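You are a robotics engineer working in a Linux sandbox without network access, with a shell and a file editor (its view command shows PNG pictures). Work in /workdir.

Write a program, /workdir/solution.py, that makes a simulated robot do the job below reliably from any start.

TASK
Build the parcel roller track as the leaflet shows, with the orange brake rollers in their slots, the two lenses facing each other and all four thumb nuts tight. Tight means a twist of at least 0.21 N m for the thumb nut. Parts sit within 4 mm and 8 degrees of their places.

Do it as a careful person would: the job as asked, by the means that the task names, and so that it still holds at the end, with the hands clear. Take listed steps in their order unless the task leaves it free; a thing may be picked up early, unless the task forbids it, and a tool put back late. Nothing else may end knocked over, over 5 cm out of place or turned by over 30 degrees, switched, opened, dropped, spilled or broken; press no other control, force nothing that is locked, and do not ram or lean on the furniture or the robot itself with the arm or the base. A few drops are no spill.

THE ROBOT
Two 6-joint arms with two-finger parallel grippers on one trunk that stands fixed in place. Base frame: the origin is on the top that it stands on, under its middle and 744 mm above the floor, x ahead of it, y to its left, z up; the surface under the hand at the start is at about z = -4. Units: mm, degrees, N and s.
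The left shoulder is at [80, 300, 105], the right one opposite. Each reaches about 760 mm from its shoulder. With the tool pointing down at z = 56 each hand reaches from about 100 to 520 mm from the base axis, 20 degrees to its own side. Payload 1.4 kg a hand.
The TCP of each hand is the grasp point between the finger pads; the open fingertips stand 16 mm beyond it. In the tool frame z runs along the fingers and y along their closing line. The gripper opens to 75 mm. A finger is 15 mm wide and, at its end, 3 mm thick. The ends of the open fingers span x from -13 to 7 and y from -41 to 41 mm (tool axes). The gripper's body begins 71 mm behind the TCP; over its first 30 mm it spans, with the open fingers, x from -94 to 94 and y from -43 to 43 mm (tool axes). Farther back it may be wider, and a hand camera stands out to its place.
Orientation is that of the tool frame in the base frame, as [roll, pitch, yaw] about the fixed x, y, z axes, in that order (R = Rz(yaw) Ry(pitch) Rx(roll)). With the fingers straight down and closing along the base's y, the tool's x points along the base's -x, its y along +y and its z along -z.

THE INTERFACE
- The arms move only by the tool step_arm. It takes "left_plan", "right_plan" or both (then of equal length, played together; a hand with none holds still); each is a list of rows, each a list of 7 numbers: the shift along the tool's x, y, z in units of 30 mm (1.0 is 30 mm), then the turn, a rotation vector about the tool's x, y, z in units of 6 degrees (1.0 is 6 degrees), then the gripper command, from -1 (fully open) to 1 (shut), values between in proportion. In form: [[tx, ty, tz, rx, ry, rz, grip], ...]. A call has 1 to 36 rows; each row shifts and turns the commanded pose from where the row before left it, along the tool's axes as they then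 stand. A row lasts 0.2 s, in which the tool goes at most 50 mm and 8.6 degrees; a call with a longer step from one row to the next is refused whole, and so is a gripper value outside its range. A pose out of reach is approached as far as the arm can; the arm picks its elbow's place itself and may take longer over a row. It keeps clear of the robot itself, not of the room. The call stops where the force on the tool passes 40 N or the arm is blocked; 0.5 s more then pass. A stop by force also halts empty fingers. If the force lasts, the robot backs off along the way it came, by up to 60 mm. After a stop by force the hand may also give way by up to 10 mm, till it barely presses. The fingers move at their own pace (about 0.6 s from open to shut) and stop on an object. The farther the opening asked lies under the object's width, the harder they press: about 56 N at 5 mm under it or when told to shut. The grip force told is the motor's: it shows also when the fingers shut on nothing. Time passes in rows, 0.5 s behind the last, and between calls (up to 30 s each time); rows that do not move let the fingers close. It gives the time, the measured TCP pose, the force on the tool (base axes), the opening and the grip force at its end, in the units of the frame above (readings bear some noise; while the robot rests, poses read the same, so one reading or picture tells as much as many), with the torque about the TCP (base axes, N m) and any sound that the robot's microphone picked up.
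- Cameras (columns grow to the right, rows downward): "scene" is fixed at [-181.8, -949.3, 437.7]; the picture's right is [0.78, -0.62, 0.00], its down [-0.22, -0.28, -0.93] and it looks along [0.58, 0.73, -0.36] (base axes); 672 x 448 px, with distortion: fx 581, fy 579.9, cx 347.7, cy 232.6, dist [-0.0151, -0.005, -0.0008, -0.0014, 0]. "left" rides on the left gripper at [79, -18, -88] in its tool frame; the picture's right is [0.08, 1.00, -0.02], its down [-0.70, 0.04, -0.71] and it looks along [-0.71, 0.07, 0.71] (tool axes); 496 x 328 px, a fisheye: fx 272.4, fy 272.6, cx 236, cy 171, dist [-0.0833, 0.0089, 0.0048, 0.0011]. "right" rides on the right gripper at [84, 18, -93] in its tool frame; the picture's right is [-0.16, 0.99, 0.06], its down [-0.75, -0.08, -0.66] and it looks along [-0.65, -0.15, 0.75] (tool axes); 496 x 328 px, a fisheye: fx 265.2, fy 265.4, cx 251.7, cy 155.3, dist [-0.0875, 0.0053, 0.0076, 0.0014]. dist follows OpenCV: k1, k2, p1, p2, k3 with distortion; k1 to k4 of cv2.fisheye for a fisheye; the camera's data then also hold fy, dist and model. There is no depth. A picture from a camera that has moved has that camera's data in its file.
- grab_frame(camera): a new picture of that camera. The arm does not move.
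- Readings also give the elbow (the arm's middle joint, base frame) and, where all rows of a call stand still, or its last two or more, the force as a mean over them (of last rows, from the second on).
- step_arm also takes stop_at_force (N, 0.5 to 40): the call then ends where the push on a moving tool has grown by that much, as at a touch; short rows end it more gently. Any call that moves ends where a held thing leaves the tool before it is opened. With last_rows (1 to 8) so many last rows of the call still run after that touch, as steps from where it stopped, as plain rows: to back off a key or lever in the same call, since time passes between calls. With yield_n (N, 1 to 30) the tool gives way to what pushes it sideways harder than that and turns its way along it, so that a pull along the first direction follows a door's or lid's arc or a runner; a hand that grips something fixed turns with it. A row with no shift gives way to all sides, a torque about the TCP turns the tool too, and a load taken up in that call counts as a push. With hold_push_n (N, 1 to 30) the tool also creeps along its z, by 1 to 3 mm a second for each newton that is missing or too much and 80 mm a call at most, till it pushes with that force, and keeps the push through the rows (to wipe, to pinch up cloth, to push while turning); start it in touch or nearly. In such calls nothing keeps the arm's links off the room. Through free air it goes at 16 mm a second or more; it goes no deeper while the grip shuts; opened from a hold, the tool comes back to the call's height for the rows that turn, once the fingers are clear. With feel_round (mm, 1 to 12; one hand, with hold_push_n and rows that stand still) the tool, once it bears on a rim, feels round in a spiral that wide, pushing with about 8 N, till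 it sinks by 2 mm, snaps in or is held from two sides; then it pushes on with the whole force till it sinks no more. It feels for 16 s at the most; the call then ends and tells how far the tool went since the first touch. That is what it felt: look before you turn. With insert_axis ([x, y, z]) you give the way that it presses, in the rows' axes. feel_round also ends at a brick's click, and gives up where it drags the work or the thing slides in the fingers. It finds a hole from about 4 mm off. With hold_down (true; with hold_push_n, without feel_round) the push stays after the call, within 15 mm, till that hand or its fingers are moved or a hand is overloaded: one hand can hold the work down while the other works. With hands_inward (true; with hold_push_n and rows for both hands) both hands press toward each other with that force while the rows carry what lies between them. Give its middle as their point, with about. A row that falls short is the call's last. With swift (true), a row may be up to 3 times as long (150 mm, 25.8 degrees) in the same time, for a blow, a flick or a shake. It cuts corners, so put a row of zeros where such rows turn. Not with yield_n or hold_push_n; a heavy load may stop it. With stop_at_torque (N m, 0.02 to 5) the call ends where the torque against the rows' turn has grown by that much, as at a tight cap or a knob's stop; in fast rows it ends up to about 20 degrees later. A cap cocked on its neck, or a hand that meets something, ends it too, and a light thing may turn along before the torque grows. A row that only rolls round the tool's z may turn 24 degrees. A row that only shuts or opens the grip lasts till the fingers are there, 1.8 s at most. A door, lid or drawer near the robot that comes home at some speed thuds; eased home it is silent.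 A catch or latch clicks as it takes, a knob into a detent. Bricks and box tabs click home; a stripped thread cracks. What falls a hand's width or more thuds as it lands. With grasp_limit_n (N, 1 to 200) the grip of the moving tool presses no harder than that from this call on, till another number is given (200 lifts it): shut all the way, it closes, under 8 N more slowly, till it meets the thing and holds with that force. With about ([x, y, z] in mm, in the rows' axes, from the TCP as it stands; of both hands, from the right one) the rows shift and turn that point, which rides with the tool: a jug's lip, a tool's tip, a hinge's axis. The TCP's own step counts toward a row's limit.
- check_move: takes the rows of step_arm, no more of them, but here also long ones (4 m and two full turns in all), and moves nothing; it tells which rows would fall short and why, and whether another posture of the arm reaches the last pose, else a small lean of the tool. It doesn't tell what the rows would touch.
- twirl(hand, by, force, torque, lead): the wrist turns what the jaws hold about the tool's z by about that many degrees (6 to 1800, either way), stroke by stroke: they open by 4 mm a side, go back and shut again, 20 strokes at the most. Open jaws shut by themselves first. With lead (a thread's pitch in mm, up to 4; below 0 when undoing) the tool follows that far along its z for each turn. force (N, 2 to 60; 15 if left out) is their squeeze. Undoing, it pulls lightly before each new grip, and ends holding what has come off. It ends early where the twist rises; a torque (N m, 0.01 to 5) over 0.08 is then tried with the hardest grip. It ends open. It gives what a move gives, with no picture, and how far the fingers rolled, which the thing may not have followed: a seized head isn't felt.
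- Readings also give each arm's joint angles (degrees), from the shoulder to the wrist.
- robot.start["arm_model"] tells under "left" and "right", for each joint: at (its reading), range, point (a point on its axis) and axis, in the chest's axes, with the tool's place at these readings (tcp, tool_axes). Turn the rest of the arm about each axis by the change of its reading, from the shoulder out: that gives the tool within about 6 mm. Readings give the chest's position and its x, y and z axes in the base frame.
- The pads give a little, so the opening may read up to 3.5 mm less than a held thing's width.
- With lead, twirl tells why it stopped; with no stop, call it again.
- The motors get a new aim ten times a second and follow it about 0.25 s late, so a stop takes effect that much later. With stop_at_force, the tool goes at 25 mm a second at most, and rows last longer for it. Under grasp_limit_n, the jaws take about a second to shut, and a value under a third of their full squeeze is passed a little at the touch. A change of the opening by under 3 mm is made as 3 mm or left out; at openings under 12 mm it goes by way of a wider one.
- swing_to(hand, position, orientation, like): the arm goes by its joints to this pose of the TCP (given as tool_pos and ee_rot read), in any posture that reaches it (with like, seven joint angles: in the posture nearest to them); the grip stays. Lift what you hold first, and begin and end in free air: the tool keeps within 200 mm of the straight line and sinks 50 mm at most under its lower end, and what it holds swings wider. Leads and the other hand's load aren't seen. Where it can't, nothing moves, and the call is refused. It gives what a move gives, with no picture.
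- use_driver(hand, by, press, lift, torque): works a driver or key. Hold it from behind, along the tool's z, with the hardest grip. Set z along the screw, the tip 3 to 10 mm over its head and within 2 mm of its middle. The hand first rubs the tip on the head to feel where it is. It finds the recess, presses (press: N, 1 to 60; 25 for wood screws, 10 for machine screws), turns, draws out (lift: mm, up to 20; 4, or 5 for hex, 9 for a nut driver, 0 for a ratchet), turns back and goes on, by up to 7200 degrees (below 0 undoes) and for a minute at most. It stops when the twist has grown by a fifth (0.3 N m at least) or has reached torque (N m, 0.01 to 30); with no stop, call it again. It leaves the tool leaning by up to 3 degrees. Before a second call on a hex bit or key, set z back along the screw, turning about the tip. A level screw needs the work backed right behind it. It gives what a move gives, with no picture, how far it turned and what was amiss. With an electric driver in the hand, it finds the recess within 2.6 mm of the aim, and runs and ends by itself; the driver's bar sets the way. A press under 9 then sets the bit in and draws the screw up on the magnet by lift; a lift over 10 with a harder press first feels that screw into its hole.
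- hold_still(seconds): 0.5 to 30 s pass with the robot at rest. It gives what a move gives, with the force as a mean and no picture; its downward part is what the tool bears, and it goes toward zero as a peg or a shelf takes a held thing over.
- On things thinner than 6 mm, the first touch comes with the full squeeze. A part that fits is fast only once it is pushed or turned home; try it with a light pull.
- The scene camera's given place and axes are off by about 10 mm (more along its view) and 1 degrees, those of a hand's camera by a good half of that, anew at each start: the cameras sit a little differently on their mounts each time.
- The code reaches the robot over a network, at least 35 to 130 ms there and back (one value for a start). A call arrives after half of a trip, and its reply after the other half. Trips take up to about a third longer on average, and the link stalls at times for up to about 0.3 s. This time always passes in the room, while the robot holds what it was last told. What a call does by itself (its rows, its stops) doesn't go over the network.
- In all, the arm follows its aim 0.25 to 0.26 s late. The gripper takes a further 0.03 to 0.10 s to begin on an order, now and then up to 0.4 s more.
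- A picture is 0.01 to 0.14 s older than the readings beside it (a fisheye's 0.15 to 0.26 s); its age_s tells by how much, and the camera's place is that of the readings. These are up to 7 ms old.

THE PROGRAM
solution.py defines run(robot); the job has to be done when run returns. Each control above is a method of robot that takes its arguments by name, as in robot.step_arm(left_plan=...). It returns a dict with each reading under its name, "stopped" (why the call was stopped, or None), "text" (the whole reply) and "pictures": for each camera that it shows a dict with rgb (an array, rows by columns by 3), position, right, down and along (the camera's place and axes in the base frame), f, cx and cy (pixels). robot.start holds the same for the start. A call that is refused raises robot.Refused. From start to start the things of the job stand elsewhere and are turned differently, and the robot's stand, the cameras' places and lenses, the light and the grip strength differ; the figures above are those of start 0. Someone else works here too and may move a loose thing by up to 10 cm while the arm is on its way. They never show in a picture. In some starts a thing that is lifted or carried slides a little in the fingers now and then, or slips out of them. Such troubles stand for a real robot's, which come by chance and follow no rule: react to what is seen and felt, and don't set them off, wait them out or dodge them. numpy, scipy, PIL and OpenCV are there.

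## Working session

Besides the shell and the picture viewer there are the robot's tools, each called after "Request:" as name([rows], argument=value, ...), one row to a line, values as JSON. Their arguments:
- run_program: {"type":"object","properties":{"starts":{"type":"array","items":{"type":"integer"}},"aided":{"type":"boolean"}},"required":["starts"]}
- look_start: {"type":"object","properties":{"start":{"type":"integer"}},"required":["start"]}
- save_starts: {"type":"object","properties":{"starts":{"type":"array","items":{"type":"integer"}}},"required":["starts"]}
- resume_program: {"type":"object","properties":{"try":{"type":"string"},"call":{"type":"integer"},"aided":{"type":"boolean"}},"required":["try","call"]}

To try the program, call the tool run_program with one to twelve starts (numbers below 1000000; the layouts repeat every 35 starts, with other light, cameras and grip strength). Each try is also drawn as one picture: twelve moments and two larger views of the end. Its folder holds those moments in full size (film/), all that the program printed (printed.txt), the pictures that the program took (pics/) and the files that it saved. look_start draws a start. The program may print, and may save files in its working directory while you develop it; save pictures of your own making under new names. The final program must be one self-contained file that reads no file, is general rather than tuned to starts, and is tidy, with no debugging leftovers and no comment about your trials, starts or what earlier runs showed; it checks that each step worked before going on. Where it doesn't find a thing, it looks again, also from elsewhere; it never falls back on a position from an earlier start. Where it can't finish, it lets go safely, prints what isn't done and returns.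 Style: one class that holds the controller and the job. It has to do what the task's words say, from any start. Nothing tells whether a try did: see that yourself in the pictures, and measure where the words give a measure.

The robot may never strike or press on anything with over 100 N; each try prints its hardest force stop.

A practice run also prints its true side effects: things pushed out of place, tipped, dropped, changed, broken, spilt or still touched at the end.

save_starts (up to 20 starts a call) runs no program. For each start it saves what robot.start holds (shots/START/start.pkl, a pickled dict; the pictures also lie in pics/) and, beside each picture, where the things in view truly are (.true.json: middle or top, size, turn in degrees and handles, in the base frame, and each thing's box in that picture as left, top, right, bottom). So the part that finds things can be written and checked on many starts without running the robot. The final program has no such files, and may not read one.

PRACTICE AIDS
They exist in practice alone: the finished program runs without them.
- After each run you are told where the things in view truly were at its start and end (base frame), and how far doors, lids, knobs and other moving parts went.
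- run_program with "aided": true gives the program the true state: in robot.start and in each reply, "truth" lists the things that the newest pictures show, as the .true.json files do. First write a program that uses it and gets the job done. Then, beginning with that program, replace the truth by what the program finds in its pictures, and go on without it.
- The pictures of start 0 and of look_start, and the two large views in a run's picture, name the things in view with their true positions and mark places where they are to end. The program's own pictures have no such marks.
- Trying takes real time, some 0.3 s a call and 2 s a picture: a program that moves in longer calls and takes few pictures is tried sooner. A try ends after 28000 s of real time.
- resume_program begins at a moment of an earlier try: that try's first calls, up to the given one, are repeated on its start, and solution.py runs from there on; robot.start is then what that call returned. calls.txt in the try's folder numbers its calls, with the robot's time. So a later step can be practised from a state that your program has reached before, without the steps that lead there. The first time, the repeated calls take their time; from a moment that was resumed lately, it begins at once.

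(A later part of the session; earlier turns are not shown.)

Request:
run_program(starts=[28], aided=true)

```text
start 28: the program ran to its end; ended at 375 s after 187 calls; force stops 0; side effects: the hand isn't clear of rk base; picture: runs/012_start28/film.png
truly, at the start (base frame, mm): track base middle [320.0, -7.0, 39.0], turned -99.0 degrees; slotted rail middle [486.0, 200.0, 16.0], turned -101.0 degrees; guide bar middle [538.0, 168.0, 9.0], turned -104.0 degrees; slotted rail middle [415.0, -176.0, 16.0], turned -101.0 degrees; guide bar middle [458.0, -194.0, 9.0], turned -99.0 degrees; roller middle [363.0, 449.0, 19.0], turned -88.0 degrees; roller middle [225.0, -411.0, 19.0], turned -98.0 degrees; roller middle [368.0, 334.0, 19.0], turned -88.0 degrees; roller middle [250.0, -239.0, 19.0], turned -98.0 degrees; brake roller middle [370.0, 276.0, 19.0], turned -88.0 degrees; roller middle [233.0, -354.0, 19.0], turned -98.0 degrees; brake roller middle [365.0, 391.0, 19.0], turned -88.0 degrees; roller middle [242.0, -296.0, 19.0], turned -98.0 degrees; end stop middle [255.0, -502.0, 42.0], turned 90.0 degrees; light sensor middle [414.0, 524.0, 24.0], turned 109.0 degrees; reflector middle [510.0, 418.0, 24.0], turned 81.0 degrees
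truly, at the end (base frame, mm): track base middle [320.0, -7.0, 39.0], turned -99.0 degrees; slotted rail middle [486.0, 200.0, 16.0], turned -101.0 degrees; guide bar middle [538.0, 168.0, 9.0], turned -104.0 degrees; slotted rail middle [253.0, 4.0, 29.0], turned -99.0 degrees; guide bar middle [253.0, 3.0, 56.0], turned -99.0 degrees; roller middle [363.0, 449.0, 19.0], turned -88.0 degrees; roller middle [225.0, -411.0, 19.0], turned -98.0 degrees; roller middle [368.0, 334.0, 19.0], turned -88.0 degrees; roller middle [250.0, -239.0, 19.0], turned -98.0 degrees; brake roller middle [370.0, 276.0, 19.0], turned -88.0 degrees; roller middle [233.0, -354.0, 19.0], turned -98.0 degrees; brake roller middle [365.0, 391.0, 19.0], turned -88.0 degrees; roller middle [242.0, -296.0, 19.0], turned -98.0 degrees; end stop middle [292.0, -190.0, 49.0], turned 81.0 degrees; light sensor middle [414.0, 524.0, 24.0], turned 109.0 degrees; reflector middle [417.0, 164.0, 65.0], turned -100.0 degrees
185 twirl {'stopped': 'the grip shut on nothing', 'fingers rolled': 210.0, 'strokes': 2}
186 twirl {'stopped': 'the jaws are shut, and hold nothing', 'fingers rolled': 0.0, 'strokes': 0}
187 twirl {'stopped': 'the jaws are shut, and hold nothing', 'fingers rolled': 0.0, 'strokes': 0}
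```

```bash
cd /workdir; cut -c1-170 runs/012_start28/say.txt | grep -v '^right_\|^chest'; ls runs/012_start28; tail -4 runs/012_start28/calls.txt
```

```text
25 == rail right 3.26 [-0.1   0.   -0.99] [ 0.42 -0.   20.9 ]
30 at grip [-0.67 -0.36 -0.61 -0.25  0.07  0.03]
31 width 17.8 17.92
33 held 0.51 [-3.25  0.33 -0.83 -0.03  1.2   0.23]
35 hover [-0.09 -1.71 99.84 -0.1  -0.51 98.8 ] sd [0.62 0.62] sh [0.48 0.6 ] [-3.61  0.35 -0.98 -0.05  1.41  0.26] 
37 near [-0.09  1.71 80.2  -0.1   0.28 80.03] sd [0.52 0.52] sh [0.48 0.63] [-3.73  0.37 -1.11 -0.07  1.53  0.27] 
39 other [ 0.33  2.4  79.9   0.32  0.48 81.76] sd [0.4  0.44] sh [0.62 0.48] [-3.4   0.46 -0.84  0.4   1.2   0.19] 
46 set [-0.24  0.01 70.12 -0.31  0.21 76.77] sd [0.41 0.43] sh [0.5  0.66] [-3.49  0.46 -0.9   0.33  1.27  0.2 ] 
53 in [-0.25 -0.36 66.17 -0.25 -0.12 65.09] sd [1.1  0.98] sh [0.5  0.66] [-3.49  0.46 -0.9   0.33  1.27  0.2 ] [0.2, -0.7, -3.1]
54 in2 [-0.33 -1.18 55.96 -0.33  0.13 55.94] sd [1.23 1.12] sh [0.5  0.66] [-3.49  0.46 -0.9   0.33  1.27  0.2 ] [0.1, -0.2, -2.2]
55 down [-1.54  1.24  1.4  -1.55  1.11 -1.48] sd [1.54 1.41] sh [0.5  0.66] [-3.49  0.46 -0.9   0.33  1.27  0.2 ] [0.1, 1.4, -0.8]
56 push [-1.46  1.73  1.5  -1.48  1.06 -1.38] sd [1.54 1.41] sh [0.5  0.66] [-3.49  0.46 -0.9   0.33  1.27  0.2 ] [-0.1, 0.8, -3.2]
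57 push [-1.18  1.99  0.42 -1.19  1.32 -2.47] sd [1.55 1.42] sh [0.5  0.66] [-3.49  0.46 -0.9   0.33  1.27  0.2 ] [0.9, 0.6, -1.2]
58 push [-1.11  2.05 -0.   -1.13  1.38 -3.08] sd [1.55 1.43] sh [0.5  0.66] [-3.49  0.46 -0.9   0.33  1.27  0.2 ] [0.1, 0.8, -0.8]
59 down [-1.58  0.   -0.1  -1.59 -0.07 -2.88] sd [0.4  0.41] sh [0.43 0.69] [-3.55  0.4  -0.86  0.26  1.31  0.16] 
62 after 0.86 [-1.09 -0.61 -2.26 -0.12  0.09 -0.4 ] base [-0.15  0.57  0.    0.    0.    0.12]
62 == bar right 2.33 [-0.1   0.   -0.99] [ 0.94 -0.   19.9 ]
67 at grip [ 0.64 -0.65  0.93 -0.21 -0.15 -0.14]
68 width 17.4 17.92
70 held 0.74 [ 0.05 -0.33 -0.4   0.13 -0.8  -0.1 ]
73 hover [ 1.   -1.67 64.88  1.   -0.98 65.08] sd [1.16 1.27] sh [0.92 0.68] [ 0.06 -0.31 -0.39  0.14 -0.78 -0.13] 
75 near [ 1.05  0.33 45.05  1.05 -1.19 44.94] sd [1.14 1.26] sh [0.95 0.7 ] [ 0.06 -0.31 -0.4   0.14 -0.8  -0.14] 
77 other [ 1.53  0.54 45.71  1.52 -0.82 43.88] sd [0.48 0.6 ] sh [0.51 0.53] [ 0.32 -0.2  -0.71  0.16 -0.45 -0.09] 
79 set [-0.22 -1.68 36.9  -0.23 -0.72 38.38] sd [0.51 0.6 ] sh [0.89 0.7 ] [ 0.36 -0.19 -0.72  0.22 -0.46 -0.09] 
81 in [ 0.06 -0.33 32.71  0.03  0.28 36.92] sd [0.76 0.77] sh [0.89 0.7 ] [ 0.36 -0.19 -0.72  0.22 -0.46 -0.09] [0.3, 1.2, -0.8]
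82 in2 [ 1.19  0.09 22.79  1.18 -0.84 23.04] sd [1.07 1.06] sh [0.89 0.7 ] [ 0.36 -0.19 -0.72  0.22 -0.46 -0.09] [-0.7, 0.6, -1.0]
83 down [ 1.77 -0.29 -0.63  1.77  0.12  0.38] sd [1.26 1.23] sh [0.89 0.7 ] [ 0.36 -0.19 -0.72  0.22 -0.46 -0.09] [-0.5, 1.3, 1.1]
84 push [ 1.95 -0.16 -0.52  1.95  0.25  0.48] sd [1.26 1.23] sh [0.89 0.7 ] [ 0.36 -0.19 -0.72  0.22 -0.46 -0.09] [-0.4, 0.9, 0.5]
85 push [ 1.98 -0.24 -1.22  1.98  0.16  0.24] sd [1.27 1.24] sh [0.89 0.7 ] [ 0.36 -0.19 -0.72  0.22 -0.46 -0.09] [-0.5, 1.8, 2.1]
86 push [ 2.07 -0.12 -1.32  2.06  0.27  0.14] sd [1.27 1.24] sh [0.89 0.7 ] [ 0.36 -0.19 -0.72  0.22 -0.46 -0.09] [0.2, 0.0, 1.1]
87 down [ 1.98 -1.13 -1.56  1.98  0.14  0.17] sd [0.52 0.61] sh [0.91 0.76] [ 0.37 -0.19 -0.75  0.18 -0.46 -0.1 ] 
90 after 0.96 [ 0.33 -0.34 -2.31 -0.   -1.57  0.09] base [-0.11  0.51  0.    0.    0.    0.13]
90 == stop right 0.82 [-0.1   0.   -0.99] [ 0.52 -0.   64.71]
95 at grip [-0.01 -0.32  0.43 -0.38 -0.12  0.04]
96 width 7.3 7.97
98 held 0.73 [-1.88 -0.36  0.55  0.22  0.66  0.21]
100 hover [ 0.11  0.14 48.94  0.11  1.01 48.92] sd [0.38 0.33] sh [0.38 0.72] [-2.07 -0.29  0.57  0.27  0.82  0.13] 
102 near [-0.42  1.52 29.36 -0.42  0.61 29.42] sd [0.33 0.28] sh [0.35 0.65] [-2.22 -0.34  0.54  0.28  0.84  0.14] 
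107 set [ 0.45 -1.2  23.09  0.44 -0.55 24.49] sd [0.29 0.24] sh [0.4  0.65] [-2.21 -0.36  0.52  0.27  0.84  0.14] 
109 in [-0.62 -0.2  18.09 -0.65 -0.05 20.4 ] sd [0.76 0.71] sh [0.4  0.65] [-2.21 -0.36  0.52  0.27  0.84  0.14] [-1.1, -0.7, -1.1]
110 in2 [-0.2  -0.69  8.35 -0.2  -0.65  8.25] sd [1.04 1.01] sh [0.4  0.65] [-2.21 -0.36  0.52  0.27  0.84  0.14] [1.1, 0.1, -1.9]
111 down [-0.4  -0.54  1.52 -0.4  -0.52  1.25] sd [1.13 1.1 ] sh [0.4  0.65] [-2.21 -0.36  0.52  0.27  0.84  0.14] [-0.2, -0.2, 3.6]
112 push [-0.41 -0.44  1.72 -0.41 -0.43  1.45] sd [1.12 1.1 ] sh [0.4  0.65] [-2.21 -0.36  0.52  0.27  0.84  0.14] [1.7, -0.7, 1.6]
113 push [-0.41 -0.44  1.72 -0.41 -0.43  1.45] sd [1.12 1.1 ] sh [0.4  0.65] [-2.21 -0.36  0.52  0.27  0.84  0.14] [1.0, 0.8, 1.5]
114 push [-0.24 -0.32  1.26 -0.24 -0.25  1.02] sd [1.15 1.12] sh [0.4  0.65] [-2.21 -0.36  0.52  0.27  0.84  0.14] [0.4, 0.8, 1.1]
115 down [-1.19  0.1   1.04 -1.19  0.1   0.55] sd [0.28 0.24] sh [0.35 0.66] [-2.28 -0.39  0.58  0.26  0.85  0.14] 
118 after 0.58 [-0.03 -0.15  0.08  0.3   0.01 -0.18] base [-0.09  0.45  0.    0.    0.    0.1 ]
118 == reflector left 2.22 [ 0.    0.21 -0.98] [-0.   -1.46 42.7 ]
123 at grip [ 0.03  0.67 -0.68  0.12 -0.03  0.33]
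124 width 23.2 23.9
126 held 0.79 [ 0.74 -0.51 -0.97  1.23 -0.19  0.18]
129 hover [ 1.21  1.22 53.52  1.21  1.28 53.69] sd [0.34 0.33] sh [0.69 0.69] [ 0.61 -0.42 -0.86  1.29 -0.13  0.16] 
131 near [ 0.76 -1.   35.07  0.76 -1.19 35.02] sd [0.29 0.29] sh [0.61 0.77] [ 0.55 -0.47 -0.96  1.31 -0.13  0.08] 
138 set [ 0.85 -0.71 27.92  0.84 -0.42 28.41] sd [0.27 0.27] sh [0.67 0.65] [ 0.52 -0.5  -1.01  1.29 -0.14 -0.01] 
145 in [ 0.26 -0.01 20.77  0.24 -0.77 21.28] sd [0.92 0.9 ] sh [0.67 0.65] [ 0.52 -0.5  -1.01  1.29 -0.14 -0.01] [-0.2, 0.0, -0.6]
146 in2 [-0.45 -0.09 13.94 -0.45 -0.06 13.94] sd [1.11 1.09] sh [0.67 0.65] [ 0.52 -0.5  -1.01  1.29 -0.14 -0.01] [1.7, -0.2, 0.4]
147 down [0.36 0.64 1.05 0.36 0.55 0.97] sd [1.2  1.18] sh [0.67 0.65] [ 0.52 -0.5  -1.01  1.29 -0.14 -0.01] [2.1, -0.2, 1.4]
148 push [0.42 0.35 0.8  0.42 0.25 0.75] sd [1.21 1.19] sh [0.67 0.65] [ 0.52 -0.5  -1.01  1.29 -0.14 -0.01] [0.1, 0.0, 0.7]
149 push [0.43 0.25 0.71 0.43 0.15 0.65] sd [1.21 1.19] sh [0.67 0.65] [ 0.52 -0.5  -1.01  1.29 -0.14 -0.01] [0.5, 0.9, 3.9]
150 push [0.47 0.44 0.53 0.47 0.35 0.48] sd [1.22 1.2 ] sh [0.67 0.65] [ 0.52 -0.5  -1.01  1.29 -0.14 -0.01] [0.5, 0.6, 3.4]
151 down [ 0.64 -0.98  0.67  0.64 -1.02  0.61] sd [0.25 0.24] sh [0.64 0.61] [ 0.54 -0.6  -1.15  1.32 -0.08 -0.04] 
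154 after 0.94 [ 0.22 -0.53 -0.5   0.63  0.47 -0.2 ] base [0.   0.37 0.   0.   0.   0.12]
154 == nut left 2.65 [-0.03  0.1  -0.99] [ 0.3  -1.11 18.9 ]
160 at grip [-0.16  0.22  0.74 -0.04 -0.13  0.01]
161 width 25.2 27.87
163 held 0.74 [ 1.12 -1.36 -1.01 -1.02 -1.34 -0.02]
166 hover [ 1.47  0.17 44.69  1.47  0.31 44.71] sd [0.41 0.41] sh [0.64 0.6 ] [ 1.53 -2.09 -2.1  -1.59 -1.19 -0.02] 
168 near [ 0.5   0.17 24.76  0.5   0.05 24.67] sd [0.37 0.37] sh [0.66 0.57] [ 1.68 -2.5  -2.84 -1.88 -1.11 -0.01] 
175 set [ 0.44 -0.69 18.12  0.43 -0.39 18.8 ] sd [0.35 0.35] sh [0.67 0.67] [ 1.84 -2.82 -3.35 -2.1  -1.38  0.02] 
182 in [-0.47 -0.07 12.7  -0.47  0.02 12.68] sd [0.83 0.81] sh [0.67 0.67] [ 1.84 -2.82 -3.35 -2.1  -1.38  0.02] [0.0, -0.2, 0.8]
183 in2 [-0.08  0.53 10.82 -0.08  0.52 10.74] sd [0.92 0.9 ] sh [0.67 0.67] [ 1.84 -2.82 -3.35 -2.1  -1.38  0.02] [-0.7, 0.7, 2.6]
184 in2 [ 0.18 -0.73 10.48  0.18 -0.63 10.43] sd [0.32 0.33] sh [0.65 0.52] [ 1.95 -3.07 -3.68 -2.26 -1.39  0.02] 
185 twirl [ 0.65  2.59  9.95 -2.27 -9.25  8.62] sd [1.07 1.05] sh [0.65 0.52] [ 1.95 -3.07 -3.68 -2.26 -1.39  0.02] [-0.2, 0.5, 1.2]
185 75.0, 294.8, 369.0]
fingers rolled: 210.0
strokes: 2
stopped: the grip shut on nothing
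186 twirl [ 0.65  2.59  9.95 -2.27 -9.25  8.62] sd [1.07 1.05] sh [0.65 0.52] [ 1.95 -3.07 -3.68 -2.26 -1.39  0.02] [1.4, -1.0, 0.8]
186  369.0]
fingers rolled: 0.0
strokes: 0
stopped: the jaws are shut, and hold nothing
187 twirl [ 0.65  2.59  9.95 -2.27 -9.25  8.62] sd [1.07 1.05] sh [0.65 0.52] [ 1.95 -3.07 -3.68 -2.26 -1.39  0.02] [-0.3, 0.2, 0.9]
187 .8, 369.0]
fingers rolled: 0.0
strokes: 0
stopped: the jaws are shut, and hold nothing
calls.txt
cp_0033_rail.pkl
cp_0070_bar.pkl
cp_0098_stop.pkl
cp_0126_reflector.pkl
cp_0163_nut.pkl
cp_0184_tw.pkl
film
film.png
pics
printed.txt
rec.pkl
say.txt
solution.py
184 346.6 s grab_frame
185 370.6 s twirl
186 372.7 s twirl
187 374.8 s twirl
```

```bash
cd /workdir; ls; wc -l src/*.py dev/*.py; cat build.py; cat src/00_head.py
```

```text
build.py
dev
exp
old
pics
runs
shots
solution.py
src
start0
tmp
tools
  213 src/00_head.py
   26 src/05_init.py
  127 src/10_model.py
  253 src/20_vision.py
  178 src/30_motion.py
   71 src/50_plan.py
  120 src/60_handle.py
   32 dev/aid.py
   49 dev/common.py
   22 dev/e1.py
   35 dev/e2.py
   10 dev/e3.py
 1136 total
import sys,glob,zlib,base64
s=''.join(open(f).read() for f in sorted(glob.glob('src/*.py')))
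if sys.argv[1]=='final': s=''.join(l for l in s.splitlines(True) if not l.rstrip().endswith('# DEV'))
else: s+=''.join('\nimport io,zlib,base64\nCP=io.BytesIO(zlib.decompress(base64.b64decode(%r)))\n'%base64.b64encode(zlib.compress(open(n,'rb').read())) for n in sys.argv[1:] if n.endswith('.pkl'))+''.join(open(f'dev/{n}.py').read() for n in ['common']+sys.argv[1:] if not n.endswith('.pkl'))
compile(s,'solution.py','exec');open('solution.py','w').write(s)
"""Builds the parcel roller track with two soft arms and their hand cameras.

The program keeps one Kalman filter over the arms' calibration, the kit's size and every part's pose. Each picture
updates it by fitting the outlines of the parts' models to the edges seen. All moves are aimed in that estimate.
Lengths are in mm and angles in degrees.
"""
from functools import cache
from itertools import product

import cv2
import numpy as np
from scipy.spatial import ConvexHull
from scipy.spatial.transform import Rotation


class Record:
    """Named values."""

    def __init__(self, **values):
        vars(self).update(values)


HANDS = ("left", "right")
OTHER = {"left": "right", "right": "left"}
SIDE = {"left": 1, "right": -1}

# The arm: each joint's offset from the one before and its axis, then the TCP's offset from the last joint.
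LINKS = np.array([[0, 0, 0], [20, 0, 105], [0, 0, 264], [-60, 0, 245], [0, 0, 74], [0, 0, 0]], float)
AXES = np.eye(3)[[2, 1, 1, 1, 0, 2]]
TCP = np.array([44, 0, 166.3])
LIMITS = np.array([[-144, -80, 26, -85, -75, -115], [144, 112, 168, 85.5, 75, 115]])
WEIGHTS = [(1, 13.7, (0, 0, 130)), (2, 9.8, (-50, 0, 120)), (3, 4.9, (0, 0, 55)), (5, 9.8, (10, 0, 55))]
SAG = np.array([0, 0.045, 0.02, 0.42, 0.6, 0.85])  # degrees that a link droops under each N m
PLAY = np.array([0.22, 0.06, 0.04, 0.05, 0.10, 0.10])  # how far a link trails its motor
GIVE = np.degrees(1 / np.array([80, 80, 80, 10, 10, 10]))  # degrees that a motor yields to each N m
FRICTION = np.array([0.44, 0.36, 0.36, 0.76, 0.66, 0.82])  # how far an unloaded motor trails its command
DRAG = np.array([0, 0.12, 0.125, 0.4, 0.6, 0.6])  # how much farther under each N m
JERK = np.array([0.08, 0.18, 0.22, 0.16, 0.10, 0.14])  # by how much a joint that moves misses its aim
SLACK = np.array([0.10, 0.08, 0.08, 0.15, 0.15, 0.20])  # what the calibration leaves unexplained
REST = {hand: np.array([15.0 * SIDE[hand], -35, 75, 78, 0, 0]) for hand in HANDS}
FULL_OPENING = 75.0
# A finger's cross sections: z, its thickness at the front, the x and thickness of its ridge, the x of its back edge.
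FINGER = ((16, 2.5, 0, 2.7, -4.5), (0, 7, -5, 7.3, -16), (-20, 13.5, -13, 15, -32), (-40, 21, -24, 27, -56),
          (-56, 26, -35, 44, -90), (-80, 26, -35, 44, -90))
# Boxes round the arm, by the frame that they ride on: -1 is the foot, 0 to 5 the joints, 6 the tool.
HULL = {-1: [((-42, 42), (-42, 42), (0, 140)), ((-38, 38), (-102, 102), (0, 8))],
        1: [((-36, 36), (-42, 42), (-35, 300))],
        2: [((-92, -28), (-36, 36), (-10, 280))],
        3: [((-85, 30), (-32, 32), (0, 108))],
        6: [((-75, -13), (-31, 31), (-170, -100)), ((-94, 6), (-48, 48), (-100, -66)), ((-13, 108), (-32, 32), (-128, -88))]}

# The kit at size 1, in the base plate's frame: x along the arrow, z up from the bench.
KIT = Record(plate=12.0, stud_x=156.0, stud_y=69.0, stud_r=4.0, stud_top=81.0, thread=66.0, post_x=-185.0, post_y=69.0,
             post_w=5.0, post_top=62.0, pocket_x=186.0, pocket_top=32.0, pocket_in_x=5.8, pocket_in_y=51.8,
             pocket_out_x=8.8, pocket_out_y=54.6, tail=-80.2, neck=39.6, tip=80.8, shaft=7.3, barb=21.7,
             pitch=36.0, slot=4.0, slot_floor=20.5, axis=38.0, hole=4.4, barrel=57.3, axle=3.2, lens_z=36.5, lens_r=8.3)
# How each part is held and put in: its width and the height of the grip on it, how far the fingertips reach beyond that,
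# the turns about z and the shifts along x that the grip may have, how far the part sinks onto its seat, and its weight in N.
FITS = {kind: Record(width=width, height=height, depth=depth, yaws=yaws, shifts=shifts, entry=entry, weight=weight)
        for kinds, width, height, depth, yaws, shifts, entry, weight in (
            (["rail"], 18, 17, 12, (0, 180), (0, -36, 36), 69, 2.7),
            (["bar"], 18, 11, 7, (0, 180), (0, -30, 30), 35, 1.3),
            (["roller", "brake"], 28, 0, 6, (0, 180), (0, -15, 15), 11, 0.6),
            (["nut"], 28, 8, 5, range(0, 360, 15), (0,), 15, 0.1),
            (["sensor", "reflector"], 24, 36, 9, (90, 270), (0,), 25, 0.3),
            (["stop"], 8, 60, 11, (0, 180), (0, -20, 20), 20, 0.7)) for kind in kinds}
HUES = {"red": 0.0, "orange": 23.0, "yellow": 50.0, "green": 125.0, "blue": 218.0}
SHADES = {"hole": 0.1, "dark": 0.4, "plate": 0.7, "bench": 1.0, "rail": 1.5, "steel": 1.6, "shank": 0.8, "white": 2.0,
          "red": 0.7, "orange": 0.9, "yellow": 1.3, "green": 0.6, "blue": 0.8, "arm": 0.4}
CLEAREST_FIRST = ["base", "roller", "bar", "brake", "sensor", "reflector", "rail", "stop", "nut"]
TONES = list(HUES) + [tone for tone in SHADES if tone not in HUES]


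def rot(vector):
    return cv2.Rodrigues(np.radians(np.asarray(vector, float)))[0]


def rotvec(matrix):
    return Rotation.from_matrix(matrix).as_rotvec(degrees=True)


def pose(place=(0, 0, 0), turn=None):
    result = np.eye(4)
    result[:3, 3] = place
    if turn is not None:
        result[:3, :3] = turn
    return result


def nudge(delta):
    return pose(delta[:3], rot(delta[3:6]))


def inverse(frame):
    return pose(-frame[:3, :3].T @ frame[:3, 3], frame[:3, :3].T)


def apply(frame, points):
    shift = frame[:3, 3] if frame.ndim == 2 else frame[:, None, :3, 3]
    return np.asarray(points, float) @ frame[..., :3, :3].swapaxes(-1, -2) + shift


def unit(vectors):
    return vectors / (np.linalg.norm(vectors, axis=-1, keepdims=True) + 1e-12)


def wrap(angle, period=360.0):
    return (angle + period / 2) % period - period / 2


def yaw_of(frame):
    return np.degrees(np.arctan2(frame[1, 0], frame[0, 0]))


def adjoint(frame):
    """Takes a small shift and turn along a frame's own axes to the same motion in the axes that it is given in."""
    turn, (x, y, z) = frame[:3, :3], np.radians(frame[:3, 3])
    result = np.zeros((6, 6))
    result[:3, :3] = result[3:, 3:] = turn
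    result[:3, 3:] = np.array([[0, -z, y], [z, 0, -x], [-y, x, 0]]) @ turn
    return result


def box(xs, ys, zs):
    return np.array(list(product(xs, ys, zs)), float)


def can(radius, ends, at=(0, 0, 0), axis=2, sides=20):
    angles = np.arange(sides) * 2 * np.pi / sides
    radius *= 1 + (np.pi / sides) ** 2 / 4
    points = [(radius * np.cos(angle), radius * np.sin(angle), end) for end in ends for angle in angles]
    return np.roll(points, axis + 1, axis=1) + at


def mesh(solids):
    """Faces and edges of a shape made of convex solids, each given as (tone, corner points)."""
    planes, owners, edges, first = [], [], [], 0
    for number, (_, points) in enumerate(solids):
        hull = ConvexHull(points)
        _, keep, face = np.unique(hull.equations.round(4) + 0.0, axis=0, return_index=True, return_inverse=True)
        face = face.ravel() + len(planes)
        for own, (corners, neighbours) in enumerate(zip(hull.simplices + first, hull.neighbors)):
            edges += [(corners[k - 2], corners[k - 1], face[own], face[other])
                      for k, other in enumerate(neighbours) if face[own] < face[other]]
        planes += list(hull.equations[keep])
        owners += [number] * len(keep)
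        first += len(points)
    planes, owners, edges = np.array(planes), np.array(owners), np.array(edges)
    corners = np.vstack([points for _, points in solids])
    return Record(corners=corners, planes=planes, owners=owners, edges=edges,
                  starts=np.searchsorted(owners, np.arange(len(solids))),
                  tones=np.array([TONES.index(tone) for tone, _ in solids])[owners],
                  sharp=(planes[edges[:, 2], :3] * planes[edges[:, 3], :3]).sum(1) < 0.3,
                  low=corners.min(0), high=corners.max(0))


def lattice(low, high, step):
    return box(*(np.linspace(a, b, int((b - a) / step) + 2) for a, b in zip(low, high)))


def distance_to(shape, points):
    """How far points lie outside a shape at the least; negative inside."""
    return np.maximum.reduceat(points @ shape.planes[:, :3].T + shape.planes[:, 3], shape.starts, axis=-1).min(-1)


def finger_sections(opening):
    """The corners of both fingers' cross sections from tip to root, in the tool's frame."""
    return np.array([[[(x, side * (opening / 2 + y), z) for x, y in ((7.5, 0), (7.5, front), (ridge, thick), (back, 2), (back, 0))]
                      for z, front, ridge, thick, back in FINGER] for side in (-1, 1)])


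@cache
def finger_mesh(opening):
    return mesh([("arm", part.reshape(-1, 3)) for finger in finger_sections(opening) for part in (finger[:3], finger[2:])])


def kit_solids(k=KIT):
    """The parts' shapes at size 1. Their origins lie in the middle of the underside, a roller's on its axis."""
    skin = 0.1
    base = [("plate", box((-200, 200), (-90, 90), (0, k.plate))),
            ("yellow", box((k.tail, k.neck), (-k.shaft, k.shaft), (k.plate, k.plate + skin))),
            ("yellow", np.vstack([box([k.neck], (-k.barb, k.barb), (k.plate, k.plate + skin)),
                                  box([k.tip], [0], (k.plate, k.plate + skin))])),
            ("plate", box((k.pocket_x - k.pocket_out_x, k.pocket_x + k.pocket_out_x),
                          (-k.pocket_out_y, k.pocket_out_y), (k.plate, k.pocket_top))),
            ("hole", box((k.pocket_x - k.pocket_in_x, k.pocket_x + k.pocket_in_x),
                         (-k.pocket_in_y, k.pocket_in_y), (k.pocket_top, k.pocket_top + skin)))]
    for x, y in product((-k.stud_x, k.stud_x), (-k.stud_y, k.stud_y)):
        base += [("shank", can(k.stud_r, (k.plate, k.thread), (x, y, 0), sides=12)),
                 ("steel", np.vstack([can(k.stud_r, (k.thread, k.stud_top - 1.5), (x, y, 0), sides=12),
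                                      can(k.stud_r - 1, [k.stud_top], (x, y, 0), sides=12)]))]
    for tone, y in (("red", k.post_y), ("yellow", -k.post_y)):
        wide, narrow = (-k.post_w, k.post_w), (1.2 - k.post_w, k.post_w - 1.2)
        base.append((tone, np.vstack([box(wide, wide, (k.plate, k.post_top - 3)),
                                      box(narrow, narrow, [k.post_top])]) + (k.post_x, y, 0)))
    slots = (np.arange(8) - 3.5) * k.pitch
    rail = [("rail", box((-170, 170), (-9, 9), (0, k.slot_floor)))]
    rail += [("rail", box(span, (-9, 9), (k.slot_floor, 34))) for span in zip([-170, *slots + k.slot], [*slots - k.slot, 170])]

    def holes(top):
        return [("hole", can(k.hole, (top, top + skin), (x, 0, 0), sides=12)) for x in (-k.stud_x, k.stud_x)]

    def roller(tone):
        return [(tone, can(14, (-k.barrel, k.barrel), axis=0, sides=28)), ("steel", can(k.axle, (-76, 76), axis=0, sides=12))]

    def block(tone, lens):
        return [(tone, box((-12, 12), (-12, 12), (0, 50))), (lens, can(k.lens_r, (12, 12.5), (0, 0, k.lens_z), axis=0))]

    return {"base": base, "rail": rail + holes(34), "bar": [("green", box((-170, 170), (-9, 9), (0, 20)))] + holes(20),
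            "roller": roller("blue"), "brake": roller("orange"),
            "nut": [("dark", can(14, (0, 16), sides=24)), ("hole", can(4, (16, 16 + skin), sides=12))],
            "stop": [("dark", box((-50, 50), (-4, 4), (0, 75)))],
            "sensor": block("yellow", "hole"), "reflector": block("red", "white")}
```

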